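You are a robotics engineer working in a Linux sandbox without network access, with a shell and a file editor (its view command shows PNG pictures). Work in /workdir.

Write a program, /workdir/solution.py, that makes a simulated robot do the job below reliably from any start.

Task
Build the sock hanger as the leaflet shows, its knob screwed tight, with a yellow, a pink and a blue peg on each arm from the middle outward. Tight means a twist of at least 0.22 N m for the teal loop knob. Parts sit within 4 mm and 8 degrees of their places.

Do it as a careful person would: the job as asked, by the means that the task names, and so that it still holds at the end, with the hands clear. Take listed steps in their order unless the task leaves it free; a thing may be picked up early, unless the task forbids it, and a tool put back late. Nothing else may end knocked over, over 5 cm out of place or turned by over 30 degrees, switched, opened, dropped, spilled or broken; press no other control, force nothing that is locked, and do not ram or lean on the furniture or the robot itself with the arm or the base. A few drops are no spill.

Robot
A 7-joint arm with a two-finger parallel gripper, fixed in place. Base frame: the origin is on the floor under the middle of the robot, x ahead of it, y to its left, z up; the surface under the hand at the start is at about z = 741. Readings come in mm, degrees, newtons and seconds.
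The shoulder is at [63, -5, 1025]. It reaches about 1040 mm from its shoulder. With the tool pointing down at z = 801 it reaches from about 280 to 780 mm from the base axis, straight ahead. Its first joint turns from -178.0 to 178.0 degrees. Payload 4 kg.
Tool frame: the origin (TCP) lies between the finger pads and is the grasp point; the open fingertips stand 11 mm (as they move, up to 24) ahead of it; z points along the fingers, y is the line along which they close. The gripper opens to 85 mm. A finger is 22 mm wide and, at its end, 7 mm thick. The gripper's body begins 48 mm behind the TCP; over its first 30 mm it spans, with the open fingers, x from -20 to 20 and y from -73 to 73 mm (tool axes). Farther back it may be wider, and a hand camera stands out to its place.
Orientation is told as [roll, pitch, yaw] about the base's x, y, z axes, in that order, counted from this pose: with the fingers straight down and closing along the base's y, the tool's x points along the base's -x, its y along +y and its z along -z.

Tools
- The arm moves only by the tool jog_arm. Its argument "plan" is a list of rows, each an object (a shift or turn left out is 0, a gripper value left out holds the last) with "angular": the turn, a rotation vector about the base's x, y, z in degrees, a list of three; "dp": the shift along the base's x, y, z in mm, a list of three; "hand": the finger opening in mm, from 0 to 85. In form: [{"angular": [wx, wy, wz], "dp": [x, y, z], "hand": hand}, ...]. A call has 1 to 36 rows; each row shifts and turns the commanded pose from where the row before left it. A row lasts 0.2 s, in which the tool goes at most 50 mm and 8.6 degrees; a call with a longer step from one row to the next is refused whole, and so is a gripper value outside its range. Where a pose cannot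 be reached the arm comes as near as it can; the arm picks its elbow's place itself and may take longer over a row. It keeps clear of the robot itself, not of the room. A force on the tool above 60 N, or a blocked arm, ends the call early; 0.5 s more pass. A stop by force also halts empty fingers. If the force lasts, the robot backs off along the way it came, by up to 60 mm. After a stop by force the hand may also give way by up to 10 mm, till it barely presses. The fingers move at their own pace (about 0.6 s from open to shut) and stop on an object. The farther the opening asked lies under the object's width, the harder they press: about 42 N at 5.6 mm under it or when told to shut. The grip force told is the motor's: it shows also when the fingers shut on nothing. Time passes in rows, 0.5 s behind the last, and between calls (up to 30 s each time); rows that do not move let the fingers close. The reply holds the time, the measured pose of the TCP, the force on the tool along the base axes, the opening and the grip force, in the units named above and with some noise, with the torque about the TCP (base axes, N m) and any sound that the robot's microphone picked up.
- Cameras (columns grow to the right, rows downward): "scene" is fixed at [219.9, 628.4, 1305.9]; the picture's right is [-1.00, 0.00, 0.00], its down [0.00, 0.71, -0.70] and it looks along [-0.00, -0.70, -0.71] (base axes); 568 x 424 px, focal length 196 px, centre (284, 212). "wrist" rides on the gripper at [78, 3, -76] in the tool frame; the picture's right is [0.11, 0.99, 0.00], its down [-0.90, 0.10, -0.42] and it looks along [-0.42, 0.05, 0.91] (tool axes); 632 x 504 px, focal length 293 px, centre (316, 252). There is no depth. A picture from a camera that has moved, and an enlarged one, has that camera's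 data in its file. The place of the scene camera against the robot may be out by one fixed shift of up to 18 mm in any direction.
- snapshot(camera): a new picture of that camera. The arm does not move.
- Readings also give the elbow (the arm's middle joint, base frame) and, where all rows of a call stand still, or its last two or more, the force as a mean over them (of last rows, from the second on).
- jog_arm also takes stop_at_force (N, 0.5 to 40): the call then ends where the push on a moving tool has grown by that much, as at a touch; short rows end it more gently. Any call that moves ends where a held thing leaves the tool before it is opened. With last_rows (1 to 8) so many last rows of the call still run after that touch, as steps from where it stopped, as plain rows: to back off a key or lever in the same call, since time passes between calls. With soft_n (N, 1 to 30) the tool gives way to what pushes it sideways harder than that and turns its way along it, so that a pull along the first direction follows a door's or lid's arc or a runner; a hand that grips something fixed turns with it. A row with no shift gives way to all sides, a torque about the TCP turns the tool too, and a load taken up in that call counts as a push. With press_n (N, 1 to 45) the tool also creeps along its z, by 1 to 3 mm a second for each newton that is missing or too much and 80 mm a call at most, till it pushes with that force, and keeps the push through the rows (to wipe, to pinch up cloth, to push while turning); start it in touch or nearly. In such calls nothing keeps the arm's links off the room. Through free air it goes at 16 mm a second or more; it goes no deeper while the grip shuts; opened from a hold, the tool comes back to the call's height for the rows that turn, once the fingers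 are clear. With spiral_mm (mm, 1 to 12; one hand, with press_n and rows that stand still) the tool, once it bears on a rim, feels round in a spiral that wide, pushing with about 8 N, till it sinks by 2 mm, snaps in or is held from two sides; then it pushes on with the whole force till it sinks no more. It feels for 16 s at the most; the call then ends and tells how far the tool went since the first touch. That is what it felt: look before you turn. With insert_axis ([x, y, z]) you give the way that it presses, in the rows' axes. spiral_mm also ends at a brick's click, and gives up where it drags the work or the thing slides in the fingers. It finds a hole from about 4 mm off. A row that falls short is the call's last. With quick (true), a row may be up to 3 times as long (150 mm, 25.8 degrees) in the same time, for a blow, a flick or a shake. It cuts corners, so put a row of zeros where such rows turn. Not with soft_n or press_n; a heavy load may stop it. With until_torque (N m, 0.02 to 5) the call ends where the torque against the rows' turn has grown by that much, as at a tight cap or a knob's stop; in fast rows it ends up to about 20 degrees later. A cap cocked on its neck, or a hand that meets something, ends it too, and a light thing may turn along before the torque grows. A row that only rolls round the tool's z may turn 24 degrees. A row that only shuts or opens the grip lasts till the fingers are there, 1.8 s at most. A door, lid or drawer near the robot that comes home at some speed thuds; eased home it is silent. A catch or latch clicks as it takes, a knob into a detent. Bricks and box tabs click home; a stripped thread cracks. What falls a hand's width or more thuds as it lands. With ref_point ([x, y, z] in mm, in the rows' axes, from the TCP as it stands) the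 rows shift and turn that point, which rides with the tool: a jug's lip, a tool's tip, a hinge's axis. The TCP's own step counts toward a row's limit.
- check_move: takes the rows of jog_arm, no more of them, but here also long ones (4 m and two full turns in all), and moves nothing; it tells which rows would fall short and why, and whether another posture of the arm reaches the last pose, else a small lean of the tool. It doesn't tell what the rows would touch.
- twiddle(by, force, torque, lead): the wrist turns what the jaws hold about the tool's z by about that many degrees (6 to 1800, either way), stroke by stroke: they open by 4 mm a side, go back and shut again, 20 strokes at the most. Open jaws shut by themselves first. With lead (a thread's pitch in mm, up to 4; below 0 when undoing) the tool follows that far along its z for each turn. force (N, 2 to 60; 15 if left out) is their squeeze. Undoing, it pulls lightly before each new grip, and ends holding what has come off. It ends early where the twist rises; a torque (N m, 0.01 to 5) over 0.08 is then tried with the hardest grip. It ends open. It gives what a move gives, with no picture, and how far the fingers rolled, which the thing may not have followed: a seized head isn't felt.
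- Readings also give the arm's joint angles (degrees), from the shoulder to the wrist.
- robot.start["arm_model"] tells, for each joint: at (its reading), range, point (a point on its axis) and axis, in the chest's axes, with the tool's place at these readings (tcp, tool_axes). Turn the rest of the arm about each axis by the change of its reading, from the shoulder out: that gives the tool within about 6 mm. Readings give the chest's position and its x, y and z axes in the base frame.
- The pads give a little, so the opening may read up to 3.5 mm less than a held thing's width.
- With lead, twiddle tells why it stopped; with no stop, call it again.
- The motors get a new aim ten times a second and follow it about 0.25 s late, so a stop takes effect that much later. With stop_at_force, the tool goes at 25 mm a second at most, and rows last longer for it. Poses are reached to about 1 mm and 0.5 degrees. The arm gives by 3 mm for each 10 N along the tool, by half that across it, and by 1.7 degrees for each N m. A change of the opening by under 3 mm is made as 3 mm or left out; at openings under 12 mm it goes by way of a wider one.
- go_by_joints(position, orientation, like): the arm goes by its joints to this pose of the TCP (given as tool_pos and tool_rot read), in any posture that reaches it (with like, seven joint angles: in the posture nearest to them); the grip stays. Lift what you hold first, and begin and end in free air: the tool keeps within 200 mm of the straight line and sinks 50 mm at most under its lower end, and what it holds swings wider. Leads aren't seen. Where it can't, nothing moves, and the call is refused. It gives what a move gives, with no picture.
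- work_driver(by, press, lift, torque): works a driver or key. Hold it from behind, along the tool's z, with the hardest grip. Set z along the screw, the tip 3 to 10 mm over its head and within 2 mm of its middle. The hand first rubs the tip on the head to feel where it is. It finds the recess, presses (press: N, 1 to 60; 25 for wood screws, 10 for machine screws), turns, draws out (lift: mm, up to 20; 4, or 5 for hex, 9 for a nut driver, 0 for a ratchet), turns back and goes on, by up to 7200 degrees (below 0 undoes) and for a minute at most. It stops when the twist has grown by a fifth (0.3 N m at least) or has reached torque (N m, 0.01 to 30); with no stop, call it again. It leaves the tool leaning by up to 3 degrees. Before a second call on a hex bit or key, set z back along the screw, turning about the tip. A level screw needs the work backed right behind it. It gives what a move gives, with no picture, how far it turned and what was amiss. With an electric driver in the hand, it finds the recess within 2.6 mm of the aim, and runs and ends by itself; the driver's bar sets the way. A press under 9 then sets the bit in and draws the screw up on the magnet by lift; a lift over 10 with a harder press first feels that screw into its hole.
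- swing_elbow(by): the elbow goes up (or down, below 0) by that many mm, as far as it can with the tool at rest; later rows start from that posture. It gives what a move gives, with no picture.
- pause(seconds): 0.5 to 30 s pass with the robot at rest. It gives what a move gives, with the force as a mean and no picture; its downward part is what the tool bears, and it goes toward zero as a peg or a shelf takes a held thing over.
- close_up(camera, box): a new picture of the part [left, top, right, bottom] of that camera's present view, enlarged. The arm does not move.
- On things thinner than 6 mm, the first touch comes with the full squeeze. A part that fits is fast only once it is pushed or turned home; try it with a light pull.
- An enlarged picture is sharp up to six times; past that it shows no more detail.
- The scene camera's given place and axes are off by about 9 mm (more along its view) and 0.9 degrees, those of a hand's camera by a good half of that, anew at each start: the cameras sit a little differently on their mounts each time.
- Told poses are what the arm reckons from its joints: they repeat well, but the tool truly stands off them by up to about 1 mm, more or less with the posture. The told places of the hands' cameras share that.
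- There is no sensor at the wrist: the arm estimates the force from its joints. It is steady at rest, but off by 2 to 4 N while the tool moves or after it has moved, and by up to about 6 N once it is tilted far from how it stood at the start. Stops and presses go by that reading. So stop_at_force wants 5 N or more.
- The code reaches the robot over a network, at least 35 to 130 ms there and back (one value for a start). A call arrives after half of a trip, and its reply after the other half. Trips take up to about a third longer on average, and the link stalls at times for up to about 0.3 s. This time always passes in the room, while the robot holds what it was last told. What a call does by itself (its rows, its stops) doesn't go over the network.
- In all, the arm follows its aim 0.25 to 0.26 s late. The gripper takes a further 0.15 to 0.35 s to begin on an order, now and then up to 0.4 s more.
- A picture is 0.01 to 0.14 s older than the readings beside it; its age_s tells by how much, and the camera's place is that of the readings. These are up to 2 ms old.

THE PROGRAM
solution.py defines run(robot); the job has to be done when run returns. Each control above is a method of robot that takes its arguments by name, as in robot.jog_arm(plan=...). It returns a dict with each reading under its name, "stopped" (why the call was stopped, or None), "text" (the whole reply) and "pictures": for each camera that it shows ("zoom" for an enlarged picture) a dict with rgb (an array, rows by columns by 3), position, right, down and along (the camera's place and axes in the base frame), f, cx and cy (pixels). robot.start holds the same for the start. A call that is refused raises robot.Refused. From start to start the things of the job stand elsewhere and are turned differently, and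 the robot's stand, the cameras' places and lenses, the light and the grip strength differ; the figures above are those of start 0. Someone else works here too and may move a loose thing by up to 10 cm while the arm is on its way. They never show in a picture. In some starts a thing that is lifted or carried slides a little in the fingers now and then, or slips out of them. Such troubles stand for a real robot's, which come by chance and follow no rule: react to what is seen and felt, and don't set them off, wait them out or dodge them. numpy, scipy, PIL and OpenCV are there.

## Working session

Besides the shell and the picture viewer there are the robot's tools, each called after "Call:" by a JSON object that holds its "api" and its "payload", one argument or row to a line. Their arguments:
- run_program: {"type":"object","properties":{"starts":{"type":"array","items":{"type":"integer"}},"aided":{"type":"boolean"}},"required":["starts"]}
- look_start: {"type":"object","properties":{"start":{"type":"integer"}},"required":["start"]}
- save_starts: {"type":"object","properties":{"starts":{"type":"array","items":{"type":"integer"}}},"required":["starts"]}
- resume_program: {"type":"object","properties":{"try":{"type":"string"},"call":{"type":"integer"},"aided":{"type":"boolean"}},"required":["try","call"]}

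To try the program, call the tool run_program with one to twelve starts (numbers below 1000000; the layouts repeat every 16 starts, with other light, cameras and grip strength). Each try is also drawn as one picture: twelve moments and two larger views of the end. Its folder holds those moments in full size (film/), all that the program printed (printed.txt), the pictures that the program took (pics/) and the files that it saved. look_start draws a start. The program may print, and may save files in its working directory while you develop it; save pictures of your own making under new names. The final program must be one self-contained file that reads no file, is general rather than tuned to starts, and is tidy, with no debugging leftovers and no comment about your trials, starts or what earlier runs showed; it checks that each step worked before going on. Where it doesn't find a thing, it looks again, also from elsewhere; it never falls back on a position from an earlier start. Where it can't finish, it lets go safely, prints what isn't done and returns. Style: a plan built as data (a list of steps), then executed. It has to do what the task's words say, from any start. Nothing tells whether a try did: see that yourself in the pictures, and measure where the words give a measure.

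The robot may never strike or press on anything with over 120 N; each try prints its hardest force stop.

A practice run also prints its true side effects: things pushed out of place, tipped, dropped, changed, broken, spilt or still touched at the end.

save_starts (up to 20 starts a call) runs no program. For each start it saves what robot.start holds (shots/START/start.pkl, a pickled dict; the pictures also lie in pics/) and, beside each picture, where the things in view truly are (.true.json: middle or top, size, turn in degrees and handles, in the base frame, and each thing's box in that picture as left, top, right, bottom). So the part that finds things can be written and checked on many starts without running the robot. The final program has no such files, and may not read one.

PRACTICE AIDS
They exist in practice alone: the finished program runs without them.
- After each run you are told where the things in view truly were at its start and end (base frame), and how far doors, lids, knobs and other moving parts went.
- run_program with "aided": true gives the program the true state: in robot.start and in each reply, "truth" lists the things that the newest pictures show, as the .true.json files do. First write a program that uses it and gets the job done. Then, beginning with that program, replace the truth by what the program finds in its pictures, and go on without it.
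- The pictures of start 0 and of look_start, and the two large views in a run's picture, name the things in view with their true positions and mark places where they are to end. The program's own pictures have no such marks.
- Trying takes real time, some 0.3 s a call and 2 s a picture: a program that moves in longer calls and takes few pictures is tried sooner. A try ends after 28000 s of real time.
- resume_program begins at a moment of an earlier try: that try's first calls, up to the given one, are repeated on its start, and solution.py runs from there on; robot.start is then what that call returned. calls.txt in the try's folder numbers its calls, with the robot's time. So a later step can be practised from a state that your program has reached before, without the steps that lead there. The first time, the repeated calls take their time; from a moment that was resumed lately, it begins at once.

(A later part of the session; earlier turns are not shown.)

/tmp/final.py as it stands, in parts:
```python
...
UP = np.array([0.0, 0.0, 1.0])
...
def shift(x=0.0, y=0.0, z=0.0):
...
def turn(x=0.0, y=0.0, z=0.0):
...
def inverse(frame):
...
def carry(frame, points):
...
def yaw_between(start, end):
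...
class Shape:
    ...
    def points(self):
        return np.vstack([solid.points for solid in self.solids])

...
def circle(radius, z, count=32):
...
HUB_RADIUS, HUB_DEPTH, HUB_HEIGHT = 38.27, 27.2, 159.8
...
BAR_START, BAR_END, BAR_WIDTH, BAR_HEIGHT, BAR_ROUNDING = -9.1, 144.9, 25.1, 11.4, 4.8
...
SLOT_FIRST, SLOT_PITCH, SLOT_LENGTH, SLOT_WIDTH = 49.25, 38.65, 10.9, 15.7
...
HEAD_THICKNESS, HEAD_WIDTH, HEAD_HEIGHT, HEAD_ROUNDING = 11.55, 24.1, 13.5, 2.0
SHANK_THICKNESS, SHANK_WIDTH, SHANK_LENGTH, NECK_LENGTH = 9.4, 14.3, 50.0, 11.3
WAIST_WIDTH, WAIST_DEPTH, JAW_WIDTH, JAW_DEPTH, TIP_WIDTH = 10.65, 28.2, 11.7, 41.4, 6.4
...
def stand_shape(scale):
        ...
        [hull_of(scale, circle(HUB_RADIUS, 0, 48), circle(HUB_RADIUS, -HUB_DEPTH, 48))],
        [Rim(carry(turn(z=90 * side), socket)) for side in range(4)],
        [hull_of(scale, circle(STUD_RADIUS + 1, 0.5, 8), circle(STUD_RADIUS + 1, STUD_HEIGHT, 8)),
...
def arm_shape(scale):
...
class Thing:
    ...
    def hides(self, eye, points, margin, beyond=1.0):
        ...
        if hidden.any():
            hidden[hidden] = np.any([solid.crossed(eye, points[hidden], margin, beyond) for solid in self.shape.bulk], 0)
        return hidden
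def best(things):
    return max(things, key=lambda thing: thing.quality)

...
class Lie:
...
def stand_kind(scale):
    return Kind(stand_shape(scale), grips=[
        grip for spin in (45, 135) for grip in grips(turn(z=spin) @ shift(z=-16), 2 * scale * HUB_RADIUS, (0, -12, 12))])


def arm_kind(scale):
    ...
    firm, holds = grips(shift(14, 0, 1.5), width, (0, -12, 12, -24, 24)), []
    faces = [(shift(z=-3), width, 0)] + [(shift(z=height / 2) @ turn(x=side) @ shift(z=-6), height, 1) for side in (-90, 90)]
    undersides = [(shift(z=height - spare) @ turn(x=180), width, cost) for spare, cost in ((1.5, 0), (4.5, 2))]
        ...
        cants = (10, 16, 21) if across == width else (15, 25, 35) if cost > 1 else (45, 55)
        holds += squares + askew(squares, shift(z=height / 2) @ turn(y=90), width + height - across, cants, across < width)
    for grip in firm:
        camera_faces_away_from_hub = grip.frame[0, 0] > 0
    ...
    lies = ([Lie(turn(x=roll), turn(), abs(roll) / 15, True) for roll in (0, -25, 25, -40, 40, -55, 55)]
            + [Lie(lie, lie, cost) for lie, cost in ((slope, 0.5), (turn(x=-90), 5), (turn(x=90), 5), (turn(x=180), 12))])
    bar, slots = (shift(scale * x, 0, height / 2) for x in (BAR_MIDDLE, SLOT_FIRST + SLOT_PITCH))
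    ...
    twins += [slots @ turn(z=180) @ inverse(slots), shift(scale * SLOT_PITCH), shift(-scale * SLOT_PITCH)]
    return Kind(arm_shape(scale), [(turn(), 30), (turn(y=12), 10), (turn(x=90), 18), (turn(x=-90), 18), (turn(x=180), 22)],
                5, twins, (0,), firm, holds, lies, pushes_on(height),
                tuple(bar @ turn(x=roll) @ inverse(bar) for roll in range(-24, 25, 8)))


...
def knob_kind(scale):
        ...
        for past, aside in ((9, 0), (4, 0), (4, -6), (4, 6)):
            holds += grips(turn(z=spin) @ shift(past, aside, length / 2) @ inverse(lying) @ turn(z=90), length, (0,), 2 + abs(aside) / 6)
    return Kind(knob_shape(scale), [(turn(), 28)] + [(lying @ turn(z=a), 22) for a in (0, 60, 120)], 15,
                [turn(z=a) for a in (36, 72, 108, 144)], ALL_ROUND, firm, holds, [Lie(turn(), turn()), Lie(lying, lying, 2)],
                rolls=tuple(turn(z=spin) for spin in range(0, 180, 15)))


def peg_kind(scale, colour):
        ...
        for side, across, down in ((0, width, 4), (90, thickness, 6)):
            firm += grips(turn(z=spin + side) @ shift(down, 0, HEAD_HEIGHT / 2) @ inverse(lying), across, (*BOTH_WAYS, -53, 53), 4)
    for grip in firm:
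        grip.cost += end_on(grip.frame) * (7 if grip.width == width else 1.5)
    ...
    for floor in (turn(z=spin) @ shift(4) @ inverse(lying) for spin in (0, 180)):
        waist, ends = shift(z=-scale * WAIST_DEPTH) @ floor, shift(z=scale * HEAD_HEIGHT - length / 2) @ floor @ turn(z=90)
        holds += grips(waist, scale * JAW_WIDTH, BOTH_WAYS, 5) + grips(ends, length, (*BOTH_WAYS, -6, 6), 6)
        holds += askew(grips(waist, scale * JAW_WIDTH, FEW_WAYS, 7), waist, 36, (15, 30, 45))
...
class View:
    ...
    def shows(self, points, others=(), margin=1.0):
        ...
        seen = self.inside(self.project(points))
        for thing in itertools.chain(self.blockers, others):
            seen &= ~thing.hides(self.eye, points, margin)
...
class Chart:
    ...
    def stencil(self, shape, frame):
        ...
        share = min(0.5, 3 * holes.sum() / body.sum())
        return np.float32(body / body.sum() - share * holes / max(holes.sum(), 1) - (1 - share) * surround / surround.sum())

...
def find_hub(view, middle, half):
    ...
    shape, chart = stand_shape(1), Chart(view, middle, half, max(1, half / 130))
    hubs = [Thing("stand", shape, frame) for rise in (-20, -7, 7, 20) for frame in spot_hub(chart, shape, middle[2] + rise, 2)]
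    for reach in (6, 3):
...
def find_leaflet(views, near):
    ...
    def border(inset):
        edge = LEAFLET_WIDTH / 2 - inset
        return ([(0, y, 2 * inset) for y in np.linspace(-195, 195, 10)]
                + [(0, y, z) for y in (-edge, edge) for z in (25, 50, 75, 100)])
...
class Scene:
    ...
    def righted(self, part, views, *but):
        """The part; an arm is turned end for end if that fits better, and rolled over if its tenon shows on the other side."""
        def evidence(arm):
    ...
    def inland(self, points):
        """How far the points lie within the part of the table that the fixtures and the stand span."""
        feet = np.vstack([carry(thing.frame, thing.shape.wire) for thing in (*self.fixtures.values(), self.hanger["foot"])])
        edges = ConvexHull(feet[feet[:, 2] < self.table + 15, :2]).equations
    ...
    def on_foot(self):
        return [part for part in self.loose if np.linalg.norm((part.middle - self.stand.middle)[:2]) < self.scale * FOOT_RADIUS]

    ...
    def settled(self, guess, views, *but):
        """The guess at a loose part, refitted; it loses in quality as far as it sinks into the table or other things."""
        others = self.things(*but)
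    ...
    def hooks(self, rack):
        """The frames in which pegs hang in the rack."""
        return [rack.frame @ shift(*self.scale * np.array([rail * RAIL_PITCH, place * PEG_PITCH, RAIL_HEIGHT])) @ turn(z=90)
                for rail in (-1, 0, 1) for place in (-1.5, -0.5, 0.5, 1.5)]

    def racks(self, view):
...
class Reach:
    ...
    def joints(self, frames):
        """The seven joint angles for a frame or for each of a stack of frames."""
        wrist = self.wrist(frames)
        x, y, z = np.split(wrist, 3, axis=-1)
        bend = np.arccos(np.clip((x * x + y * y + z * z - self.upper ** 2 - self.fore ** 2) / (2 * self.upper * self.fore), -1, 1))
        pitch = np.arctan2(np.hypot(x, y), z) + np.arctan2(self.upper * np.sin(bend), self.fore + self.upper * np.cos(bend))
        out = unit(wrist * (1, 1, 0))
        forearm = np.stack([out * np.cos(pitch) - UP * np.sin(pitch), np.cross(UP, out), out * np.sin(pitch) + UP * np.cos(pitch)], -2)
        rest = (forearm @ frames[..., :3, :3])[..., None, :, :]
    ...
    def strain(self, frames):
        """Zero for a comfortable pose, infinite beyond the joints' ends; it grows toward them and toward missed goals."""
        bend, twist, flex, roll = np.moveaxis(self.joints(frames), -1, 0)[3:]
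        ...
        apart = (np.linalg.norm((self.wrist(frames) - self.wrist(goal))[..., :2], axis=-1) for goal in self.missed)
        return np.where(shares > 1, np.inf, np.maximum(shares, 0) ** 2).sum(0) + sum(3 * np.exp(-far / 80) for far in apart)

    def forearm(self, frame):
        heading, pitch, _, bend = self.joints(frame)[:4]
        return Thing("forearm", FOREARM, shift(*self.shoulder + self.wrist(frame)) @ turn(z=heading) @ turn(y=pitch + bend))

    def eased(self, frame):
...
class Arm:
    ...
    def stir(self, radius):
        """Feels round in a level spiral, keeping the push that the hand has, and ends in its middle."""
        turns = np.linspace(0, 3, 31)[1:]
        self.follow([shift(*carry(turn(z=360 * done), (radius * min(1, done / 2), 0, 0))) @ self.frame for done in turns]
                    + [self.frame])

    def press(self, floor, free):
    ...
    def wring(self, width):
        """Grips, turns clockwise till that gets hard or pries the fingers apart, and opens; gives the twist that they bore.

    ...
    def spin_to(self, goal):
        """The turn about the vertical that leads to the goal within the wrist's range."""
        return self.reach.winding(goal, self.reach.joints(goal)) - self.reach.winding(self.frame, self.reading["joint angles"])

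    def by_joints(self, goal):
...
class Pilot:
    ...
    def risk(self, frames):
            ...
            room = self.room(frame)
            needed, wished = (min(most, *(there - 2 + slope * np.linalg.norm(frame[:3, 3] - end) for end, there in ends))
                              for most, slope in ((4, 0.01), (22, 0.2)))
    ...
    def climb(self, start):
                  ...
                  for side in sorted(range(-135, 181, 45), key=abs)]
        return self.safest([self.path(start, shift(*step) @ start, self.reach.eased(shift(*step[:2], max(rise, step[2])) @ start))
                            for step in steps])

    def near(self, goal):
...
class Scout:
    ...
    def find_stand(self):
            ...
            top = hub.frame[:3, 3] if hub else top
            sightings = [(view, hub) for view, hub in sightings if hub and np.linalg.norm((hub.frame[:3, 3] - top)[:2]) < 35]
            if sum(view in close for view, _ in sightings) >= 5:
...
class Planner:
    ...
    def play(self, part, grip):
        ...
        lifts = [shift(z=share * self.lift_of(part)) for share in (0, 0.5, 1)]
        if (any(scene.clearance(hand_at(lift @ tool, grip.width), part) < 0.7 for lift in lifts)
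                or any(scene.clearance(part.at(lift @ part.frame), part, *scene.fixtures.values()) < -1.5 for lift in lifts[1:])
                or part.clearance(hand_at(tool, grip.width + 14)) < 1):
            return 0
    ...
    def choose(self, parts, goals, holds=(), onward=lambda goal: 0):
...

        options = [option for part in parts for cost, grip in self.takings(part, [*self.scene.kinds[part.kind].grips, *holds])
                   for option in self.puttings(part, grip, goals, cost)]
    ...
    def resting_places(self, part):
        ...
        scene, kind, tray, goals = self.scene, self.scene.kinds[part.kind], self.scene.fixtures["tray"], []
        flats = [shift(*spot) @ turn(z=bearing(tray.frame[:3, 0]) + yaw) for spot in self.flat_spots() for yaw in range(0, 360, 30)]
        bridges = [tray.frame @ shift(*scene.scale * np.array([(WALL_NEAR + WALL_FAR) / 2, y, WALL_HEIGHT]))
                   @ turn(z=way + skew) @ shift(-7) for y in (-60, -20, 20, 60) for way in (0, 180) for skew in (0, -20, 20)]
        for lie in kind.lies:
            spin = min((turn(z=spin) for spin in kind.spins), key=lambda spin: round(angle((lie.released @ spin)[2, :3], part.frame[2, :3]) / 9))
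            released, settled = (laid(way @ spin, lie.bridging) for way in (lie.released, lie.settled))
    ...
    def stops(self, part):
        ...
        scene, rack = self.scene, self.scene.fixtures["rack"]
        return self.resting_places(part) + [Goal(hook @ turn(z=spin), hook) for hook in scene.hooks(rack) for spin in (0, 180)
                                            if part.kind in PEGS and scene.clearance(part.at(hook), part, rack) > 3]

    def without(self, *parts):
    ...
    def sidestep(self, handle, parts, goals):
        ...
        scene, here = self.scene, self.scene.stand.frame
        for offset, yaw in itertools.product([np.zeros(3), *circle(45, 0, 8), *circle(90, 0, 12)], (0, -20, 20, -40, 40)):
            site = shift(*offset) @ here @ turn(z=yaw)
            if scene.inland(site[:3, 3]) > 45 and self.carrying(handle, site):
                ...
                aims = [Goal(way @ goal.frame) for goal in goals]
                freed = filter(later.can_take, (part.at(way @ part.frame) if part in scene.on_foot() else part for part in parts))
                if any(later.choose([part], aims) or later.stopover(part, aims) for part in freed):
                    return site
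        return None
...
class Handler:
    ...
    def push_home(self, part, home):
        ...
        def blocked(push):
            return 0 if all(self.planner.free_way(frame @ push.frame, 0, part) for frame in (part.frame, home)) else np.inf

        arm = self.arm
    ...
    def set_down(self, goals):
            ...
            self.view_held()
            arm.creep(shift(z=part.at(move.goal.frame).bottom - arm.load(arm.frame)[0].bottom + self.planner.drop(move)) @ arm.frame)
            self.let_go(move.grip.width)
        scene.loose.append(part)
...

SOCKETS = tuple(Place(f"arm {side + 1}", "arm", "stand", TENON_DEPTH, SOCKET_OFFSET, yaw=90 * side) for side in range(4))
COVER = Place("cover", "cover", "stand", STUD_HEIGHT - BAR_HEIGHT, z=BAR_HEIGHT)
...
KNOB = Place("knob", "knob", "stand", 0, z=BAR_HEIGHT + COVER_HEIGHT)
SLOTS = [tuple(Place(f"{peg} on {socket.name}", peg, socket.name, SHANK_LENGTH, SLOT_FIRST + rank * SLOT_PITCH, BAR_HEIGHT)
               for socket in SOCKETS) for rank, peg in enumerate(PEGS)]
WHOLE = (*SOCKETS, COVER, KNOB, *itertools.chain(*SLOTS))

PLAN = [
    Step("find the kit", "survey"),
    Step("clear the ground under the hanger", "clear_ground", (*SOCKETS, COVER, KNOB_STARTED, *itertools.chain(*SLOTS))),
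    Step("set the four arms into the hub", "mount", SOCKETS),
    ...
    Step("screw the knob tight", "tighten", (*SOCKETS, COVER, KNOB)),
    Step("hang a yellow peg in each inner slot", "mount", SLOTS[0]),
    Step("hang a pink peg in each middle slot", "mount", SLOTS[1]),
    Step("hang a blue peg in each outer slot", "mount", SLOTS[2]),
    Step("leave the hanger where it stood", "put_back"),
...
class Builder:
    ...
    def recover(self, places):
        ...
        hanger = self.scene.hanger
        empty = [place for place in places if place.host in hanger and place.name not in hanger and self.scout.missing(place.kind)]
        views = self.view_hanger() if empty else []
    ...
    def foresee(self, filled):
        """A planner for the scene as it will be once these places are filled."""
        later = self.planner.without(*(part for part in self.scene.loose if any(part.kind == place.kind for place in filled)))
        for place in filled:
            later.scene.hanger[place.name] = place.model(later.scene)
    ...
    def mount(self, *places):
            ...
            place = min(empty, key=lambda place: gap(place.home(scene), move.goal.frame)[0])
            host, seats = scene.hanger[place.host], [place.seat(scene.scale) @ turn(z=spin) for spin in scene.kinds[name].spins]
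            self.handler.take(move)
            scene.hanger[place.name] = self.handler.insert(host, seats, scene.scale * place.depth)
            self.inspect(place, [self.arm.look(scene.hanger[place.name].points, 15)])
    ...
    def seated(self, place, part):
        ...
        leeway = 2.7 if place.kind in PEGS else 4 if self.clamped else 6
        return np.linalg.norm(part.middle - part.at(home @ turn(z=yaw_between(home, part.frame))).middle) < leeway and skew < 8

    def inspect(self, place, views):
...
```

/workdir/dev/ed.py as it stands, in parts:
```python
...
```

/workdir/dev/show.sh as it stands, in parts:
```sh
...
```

```bash
cd /workdir && cat > dev/wrapl.py <<'EOF'
import glob
def wrap(n,start,marker):
    f=glob.glob('/workdir/src/%02d_*.py'%n)[0]; L=open(f).read().split('\n')
    k=[i for i,l in enumerate(L) if len(l)>120 and l.strip().startswith(start)]
    assert len(k)==1,(n,start,k); k=k[0]; l=L[k]; p=l.index(marker); st=[]
    for i,c in enumerate(l[:p]):
        if c in '([{': st.append(i)
        elif c in ')]}' and st: st.pop()
    ind=st[-1]+1 if st else len(l)-len(l.lstrip())
    L[k:k+1]=[l[:p].rstrip(),' '*ind+l[p:]]; open(f,'w').write('\n'.join(L))
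EOF
cat > /tmp/e.py <<'EOF'
import sys; sys.path.insert(0,'dev')
from ed import *
from wrapl import wrap
wrap(10,'hidden[hidden] = np.any','for solid in self')
sub(15,'''    return Kind(stand_shape(scale), grips=[
        grip for spin in (45, 135) for grip in grips(turn(z=spin) @ shift(z=-16), 2 * scale * HUB_RADIUS, (0, -12, 12))])
''','''    firm = [grip for spin in (45, 135)
            for grip in grips(turn(z=spin) @ shift(z=-16), 2 * scale * HUB_RADIUS, (0, -12, 12))]
    return Kind(stand_shape(scale), grips=firm)
''')
wrap(15,'faces = [','for side in')
sub(15,'''        holds += squares + askew(squares, shift(z=height / 2) @ turn(y=90), width + height - across, cants, across < width)
''','''        spine = shift(z=height / 2) @ turn(y=90)
        holds += squares + askew(squares, spine, width + height - across, cants, across < width)
''')
wrap(15,'+ [Lie(lie, lie, cost)','for lie, cost')
sub(15,'''    return Kind(arm_shape(scale), [(turn(), 30), (turn(y=12), 10), (turn(x=90), 18), (turn(x=-90), 18), (turn(x=180), 22)],
                5, twins, (0,), firm, holds, lies, pushes_on(height),
                tuple(bar @ turn(x=roll) @ inverse(bar) for roll in range(-24, 25, 8)))
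''','''    rests = [(turn(), 30), (turn(y=12), 10), (turn(x=90), 18), (turn(x=-90), 18), (turn(x=180), 22)]
    rolls = tuple(bar @ turn(x=roll) @ inverse(bar) for roll in range(-24, 25, 8))
    return Kind(arm_shape(scale), rests, 5, twins, (0,), firm, holds, lies, pushes_on(height), rolls)
''')
sub(15,'''            holds += grips(turn(z=spin) @ shift(past, aside, length / 2) @ inverse(lying) @ turn(z=90), length, (0,), 2 + abs(aside) / 6)
    return Kind(knob_shape(scale), [(turn(), 28)] + [(lying @ turn(z=a), 22) for a in (0, 60, 120)], 15,
                [turn(z=a) for a in (36, 72, 108, 144)], ALL_ROUND, firm, holds, [Lie(turn(), turn()), Lie(lying, lying, 2)],
                rolls=tuple(turn(z=spin) for spin in range(0, 180, 15)))
''','''            ends = turn(z=spin) @ shift(past, aside, length / 2) @ inverse(lying) @ turn(z=90)
            holds += grips(ends, length, (0,), 2 + abs(aside) / 6)
    rests = [(turn(), 28)] + [(lying @ turn(z=spin), 22) for spin in (0, 60, 120)]
    twins = [turn(z=spin) for spin in (36, 72, 108, 144)]
    lies = [Lie(turn(), turn()), Lie(lying, lying, 2)]
    rolls = tuple(turn(z=spin) for spin in range(0, 180, 15))
    return Kind(knob_shape(scale), rests, 15, twins, ALL_ROUND, firm, holds, lies, rolls=rolls)
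''')
sub(15,'''            firm += grips(turn(z=spin + side) @ shift(down, 0, HEAD_HEIGHT / 2) @ inverse(lying), across, (*BOTH_WAYS, -53, 53), 4)
''','''            floor = turn(z=spin + side) @ shift(down, 0, HEAD_HEIGHT / 2) @ inverse(lying)
            firm += grips(floor, across, (*BOTH_WAYS, -53, 53), 4)
''')
sub(15,'''        waist, ends = shift(z=-scale * WAIST_DEPTH) @ floor, shift(z=scale * HEAD_HEIGHT - length / 2) @ floor @ turn(z=90)
''','''        waist = shift(z=-scale * WAIST_DEPTH) @ floor
        ends = shift(z=scale * HEAD_HEIGHT - length / 2) @ floor @ turn(z=90)
''')
wrap(25,'return np.float32(body','- (1 - share)')
wrap(25,'hubs = [Thing','for frame in spot_hub')
sub(30,'''"""The part; an arm is turned end for end if that fits better, and rolled over if its tenon shows on the other side."""''','''"""The part; an arm is turned end for end, or rolled over, if the views show it that way."""''')
wrap(30,'feet = np.vstack','for thing in')
wrap(30,'return [part for part in self.loose if np','if np.linalg')
sub(30,'''"""The guess at a loose part, refitted; it loses in quality as far as it sinks into the table or other things."""''','''"""The guess at a loose part, refitted; it loses in quality as far as it sinks into its surroundings."""''')
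sub(30,'''        return [rack.frame @ shift(*self.scale * np.array([rail * RAIL_PITCH, place * PEG_PITCH, RAIL_HEIGHT])) @ turn(z=90)
                for rail in (-1, 0, 1) for place in (-1.5, -0.5, 0.5, 1.5)]
''','''        return [rack.frame @ shift(*self.scale * np.array([rail * RAIL_PITCH, place * PEG_PITCH, RAIL_HEIGHT]))
                @ turn(z=90) for rail in (-1, 0, 1) for place in (-1.5, -0.5, 0.5, 1.5)]
''')
sub(40,'''        bend = np.arccos(np.clip((x * x + y * y + z * z - self.upper ** 2 - self.fore ** 2) / (2 * self.upper * self.fore), -1, 1))
        pitch = np.arctan2(np.hypot(x, y), z) + np.arctan2(self.upper * np.sin(bend), self.fore + self.upper * np.cos(bend))
''','''        bend = np.arccos(np.clip((x * x + y * y + z * z - upper ** 2 - fore ** 2) / (2 * upper * fore), -1, 1))
        pitch = np.arctan2(np.hypot(x, y), z) + np.arctan2(upper * np.sin(bend), fore + upper * np.cos(bend))
''')
sub(40,'''        wrist = self.wrist(frames)
        x, y, z''','''        wrist, upper, fore = self.wrist(frames), self.upper, self.fore
        x, y, z''')
wrap(40,'forearm = np.stack','out * np.sin(pitch) + UP')
sub(40,'''"""Zero for a comfortable pose, infinite beyond the joints' ends; it grows toward them and toward missed goals."""''','''"""Zero for an easy pose, infinite beyond the joints' ends; it grows toward them and toward missed goals."""''')
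sub(40,'''        return np.where(shares > 1, np.inf, np.maximum(shares, 0) ** 2).sum(0) + sum(3 * np.exp(-far / 80) for far in apart)
''','''        return (np.where(shares > 1, np.inf, np.maximum(shares, 0) ** 2).sum(0)
                + sum(3 * np.exp(-far / 80) for far in apart))
''')
sub(40,'''        return Thing("forearm", FOREARM, shift(*self.shoulder + self.wrist(frame)) @ turn(z=heading) @ turn(y=pitch + bend))
''','''        wrist = self.shoulder + self.wrist(frame)
        return Thing("forearm", FOREARM, shift(*wrist) @ turn(z=heading) @ turn(y=pitch + bend))
''')
sub(40,'''        turns = np.linspace(0, 3, 31)[1:]
        self.follow([shift(*carry(turn(z=360 * done), (radius * min(1, done / 2), 0, 0))) @ self.frame for done in turns]
                    + [self.frame])
''','''        spiral = [carry(turn(z=360 * done), (radius * min(1, done / 2), 0, 0)) for done in np.linspace(0.1, 3, 30)]
        self.follow([shift(*offset) @ self.frame for offset in spiral] + [self.frame])
''')
sub(40,'''and opens; gives the twist that they bore.''','''and opens; gives the twist borne.''')
sub(40,'''        return self.reach.winding(goal, self.reach.joints(goal)) - self.reach.winding(self.frame, self.reading["joint angles"])
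''','''        return (self.reach.winding(goal, self.reach.joints(goal))
                - self.reach.winding(self.frame, self.reading["joint angles"]))
''')
wrap(50,'needed, wished','for end, there')
sub(50,'''        return self.safest([self.path(start, shift(*step) @ start, self.reach.eased(shift(*step[:2], max(rise, step[2])) @ start))
                            for step in steps])
''','''        tops = (self.reach.eased(shift(x, y, max(rise, z)) @ start) for x, y, z in steps)
        return self.safest([self.path(start, shift(*step) @ start, top) for step, top in zip(steps, tops)])
''')
wrap(60,'sightings = [(view, hub) for view, hub in sightings if','if hub and')
wrap(60,'low = [','for place in')
sub(65,'''        if (any(scene.clearance(hand_at(lift @ tool, grip.width), part) < 0.7 for lift in lifts)
                or any(scene.clearance(part.at(lift @ part.frame), part, *scene.fixtures.values()) < -1.5 for lift in lifts[1:])
''','''        lifted = (part.at(lift @ part.frame) for lift in lifts[1:])
        if (any(scene.clearance(hand_at(lift @ tool, grip.width), part) < 0.7 for lift in lifts)
                or any(scene.clearance(thing, part, *scene.fixtures.values()) < -1.5 for thing in lifted)
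''')
wrap(65,'options = [option for part','for cost, grip')
wrap(65,'flats = [','for spot in self')
wrap(65,'@ turn(z=way + skew)','for y in')
wrap(65,'spin = min(','key=lambda')
sub(65,'''        return self.resting_places(part) + [Goal(hook @ turn(z=spin), hook) for hook in scene.hooks(rack) for spin in (0, 180)
                                            if part.kind in PEGS and scene.clearance(part.at(hook), part, rack) > 3]
''','''        vacant = [hook for hook in scene.hooks(rack)
                  if part.kind in PEGS and scene.clearance(part.at(hook), part, rack) > 3]
        return self.resting_places(part) + [Goal(hook @ turn(z=spin), hook) for hook in vacant for spin in (0, 180)]
''')
sub(65,'''        for offset, yaw in itertools.product([np.zeros(3), *circle(45, 0, 8), *circle(90, 0, 12)], (0, -20, 20, -40, 40)):
''','''        offsets = [np.zeros(3), *circle(45, 0, 8), *circle(90, 0, 12)]
        for offset, yaw in itertools.product(offsets, (0, -20, 20, -40, 40)):
''')
sub(65,'''                freed = filter(later.can_take, (part.at(way @ part.frame) if part in scene.on_foot() else part for part in parts))
                if any(later.choose([part], aims) or later.stopover(part, aims) for part in freed):
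''','''                there = (part.at(way @ part.frame) if part in scene.on_foot() else part for part in parts)
                freed = filter(later.can_take, there)
                if any(later.choose([part], aims) or later.stopover(part, aims) for part in freed):
''')
sub(70,'''            return 0 if all(self.planner.free_way(frame @ push.frame, 0, part) for frame in (part.frame, home)) else np.inf
''','''            free = all(self.planner.free_way(frame @ push.frame, 0, part) for frame in (part.frame, home))
            return 0 if free else np.inf
''')
sub(70,'''            arm.creep(shift(z=part.at(move.goal.frame).bottom - arm.load(arm.frame)[0].bottom + self.planner.drop(move)) @ arm.frame)
''','''            height = arm.load(arm.frame)[0].bottom - part.at(move.goal.frame).bottom
            arm.creep(shift(z=self.planner.drop(move) - height) @ arm.frame)
''')
wrap(80,'SOCKETS = tuple','for side in')
sub(80,'''SLOTS = [tuple(Place(f"{peg} on {socket.name}", peg, socket.name, SHANK_LENGTH, SLOT_FIRST + rank * SLOT_PITCH, BAR_HEIGHT)
               for socket in SOCKETS) for rank, peg in enumerate(PEGS)]
WHOLE = (*SOCKETS, COVER, KNOB, *itertools.chain(*SLOTS))
''','''INNER, MIDDLE, OUTER = (
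    tuple(Place(f"{peg} on {socket.name}", peg, socket.name, SHANK_LENGTH, SLOT_FIRST + rank * SLOT_PITCH, BAR_HEIGHT)
          for socket in SOCKETS)
    for rank, peg in enumerate(PEGS))
SLOTS = INNER + MIDDLE + OUTER
WHOLE = (*SOCKETS, COVER, KNOB, *SLOTS)
''')
sub(80,'''KNOB_STARTED, *itertools.chain(*SLOTS))),''','''KNOB_STARTED, *SLOTS)),''')
sub(80,'''"mount", SLOTS[0])''','''"mount", INNER)''')
sub(80,'''"mount", SLOTS[1])''','''"mount", MIDDLE)''')
sub(80,'''"mount", SLOTS[2])''','''"mount", OUTER)''')
wrap(80,'empty = [place for place in places if place.host','if place.host')
sub(80,'''        later = self.planner.without(*(part for part in self.scene.loose if any(part.kind == place.kind for place in filled)))
''','''        used = {place.kind for place in filled}
        later = self.planner.without(*(part for part in self.scene.loose if part.kind in used))
''')
sub(80,'''            host, seats = scene.hanger[place.host], [place.seat(scene.scale) @ turn(z=spin) for spin in scene.kinds[name].spins]
''','''            seats = [place.seat(scene.scale) @ turn(z=spin) for spin in scene.kinds[name].spins]
''')
sub(80,'''self.handler.insert(host, seats,''','''self.handler.insert(scene.hanger[place.host], seats,''')
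sub(80,'''        return np.linalg.norm(part.middle - part.at(home @ turn(z=yaw_between(home, part.frame))).middle) < leeway and skew < 8
''','''        ideal = part.at(home @ turn(z=yaw_between(home, part.frame)))
        return np.linalg.norm(part.middle - ideal.middle) < leeway and skew < 8
''')
EOF
python3 /tmp/e.py; python3 dev/build.py final; cp solution.py /tmp/final.py; python3 dev/build.py dev; python3 dev/unused.py; grep -n "SLOTS" dev/dry2.py dev/x_*.py dev/rec*.py 2>/dev/null | head
```

```text
unused def run
2520 lines; longest 120 over 120: 0 over 130: 0
dev/x_peg.py:9:    for place,stops in ((SLOTS[2][1],(9,)),(SLOTS[2][3],()),(SLOTS[2][2],()),(SLOTS[1][1],())):
```

```bash
cd /workdir && (python3 dev/dry2.py 0 1 0 1 2 3 4 5 6 7 >/tmp/a.txt 2>&1 & sleep 2; python3 dev/dry2.py 0 1 8 9 10 11 12 13 14 15 >/tmp/b.txt 2>&1; wait; sh dev/show.sh) | cut -c1-100; python3 dev/build.py dev; rm -rf /tmp/src_033; cp -r src /tmp/src_033
```

```text
0/0 ok 10s short 0
1/0 ok 10s short 0 k(0.6,p5,s0.0)
2/0 ok 13s short 0 a(1.3,p2.5,s0.1) a(4.0,p10,s0.0) DOWN[493 586 777 0 0 -4]
3/0 ok 11s short 0 a(0.8,p2.5,s0.0) a(0.8,p3.5,s0.0) a(3.0,p10,s0.0) b(8.3,p10,s0.0)
4/0 ok 22s short 0 DOWN[637 168 750 0 0 -5] a(0.0,p7,s0.0) a(1.4,p2.5,s0.0) DOWN[518 508 786 0 0 -5]
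5/0 ok 13s short 0 DOWN[ 565 506 776 -174 90 0]
6/0 ok 15s short 0 DOWN[554 257 742 82 0 43] a(2.0,p10,s0.0) k(1.0,p7,s0.0) b(2.6,p10,s0.0)
7/0 ok 10s short 0 a(0.0,p3.5,s0.0)
8/0 ok 12s short 0 a(0.1,p2.5,s0.0) a(0.1,p2.5,s0.0) a(2.9,p10,s0.0) DOWN[459 553 787 0 0 -28]
9/0 ok 12s short 0 a(0.0,p2.5,s0.0) a(3.0,p10,s0.0) DOWN[478 538 768 0 0 -16]
10/0 ok 32s short 0 a(0.1,p7,s0.0) a(2.9,p10,s0.0) DOWN[477 470 776 0 0 -4] k(15.0,p10,s0.7) DOWN[50
11/0 ok 16s short 0 a(3.5,p10,s0.0) DOWN[470 600 778 0 0 31] DOWN[538 578 767 131 -90 0]
12/0 ok 15s short 0 DOWN[ 547 123 762 90 60 -177] a(0.1,p7,s0.0)
13/0 ok 13s short 0 a(0.3,p2.5,s0.0) DOWN[461 544 785 0 0 7] DOWN[461 544 785 0 0 7] p(0.3,p10,s1.0)
14/0 ok 12s short 0 a(2.7,p10,s0.2) DOWN[550 559 776 0 0 176] a(3.1,p10,s0.0)
15/0 ok 11s short 0 a(3.4,p10,s0.0) DOWN[492 625 776 0 0 17]
```

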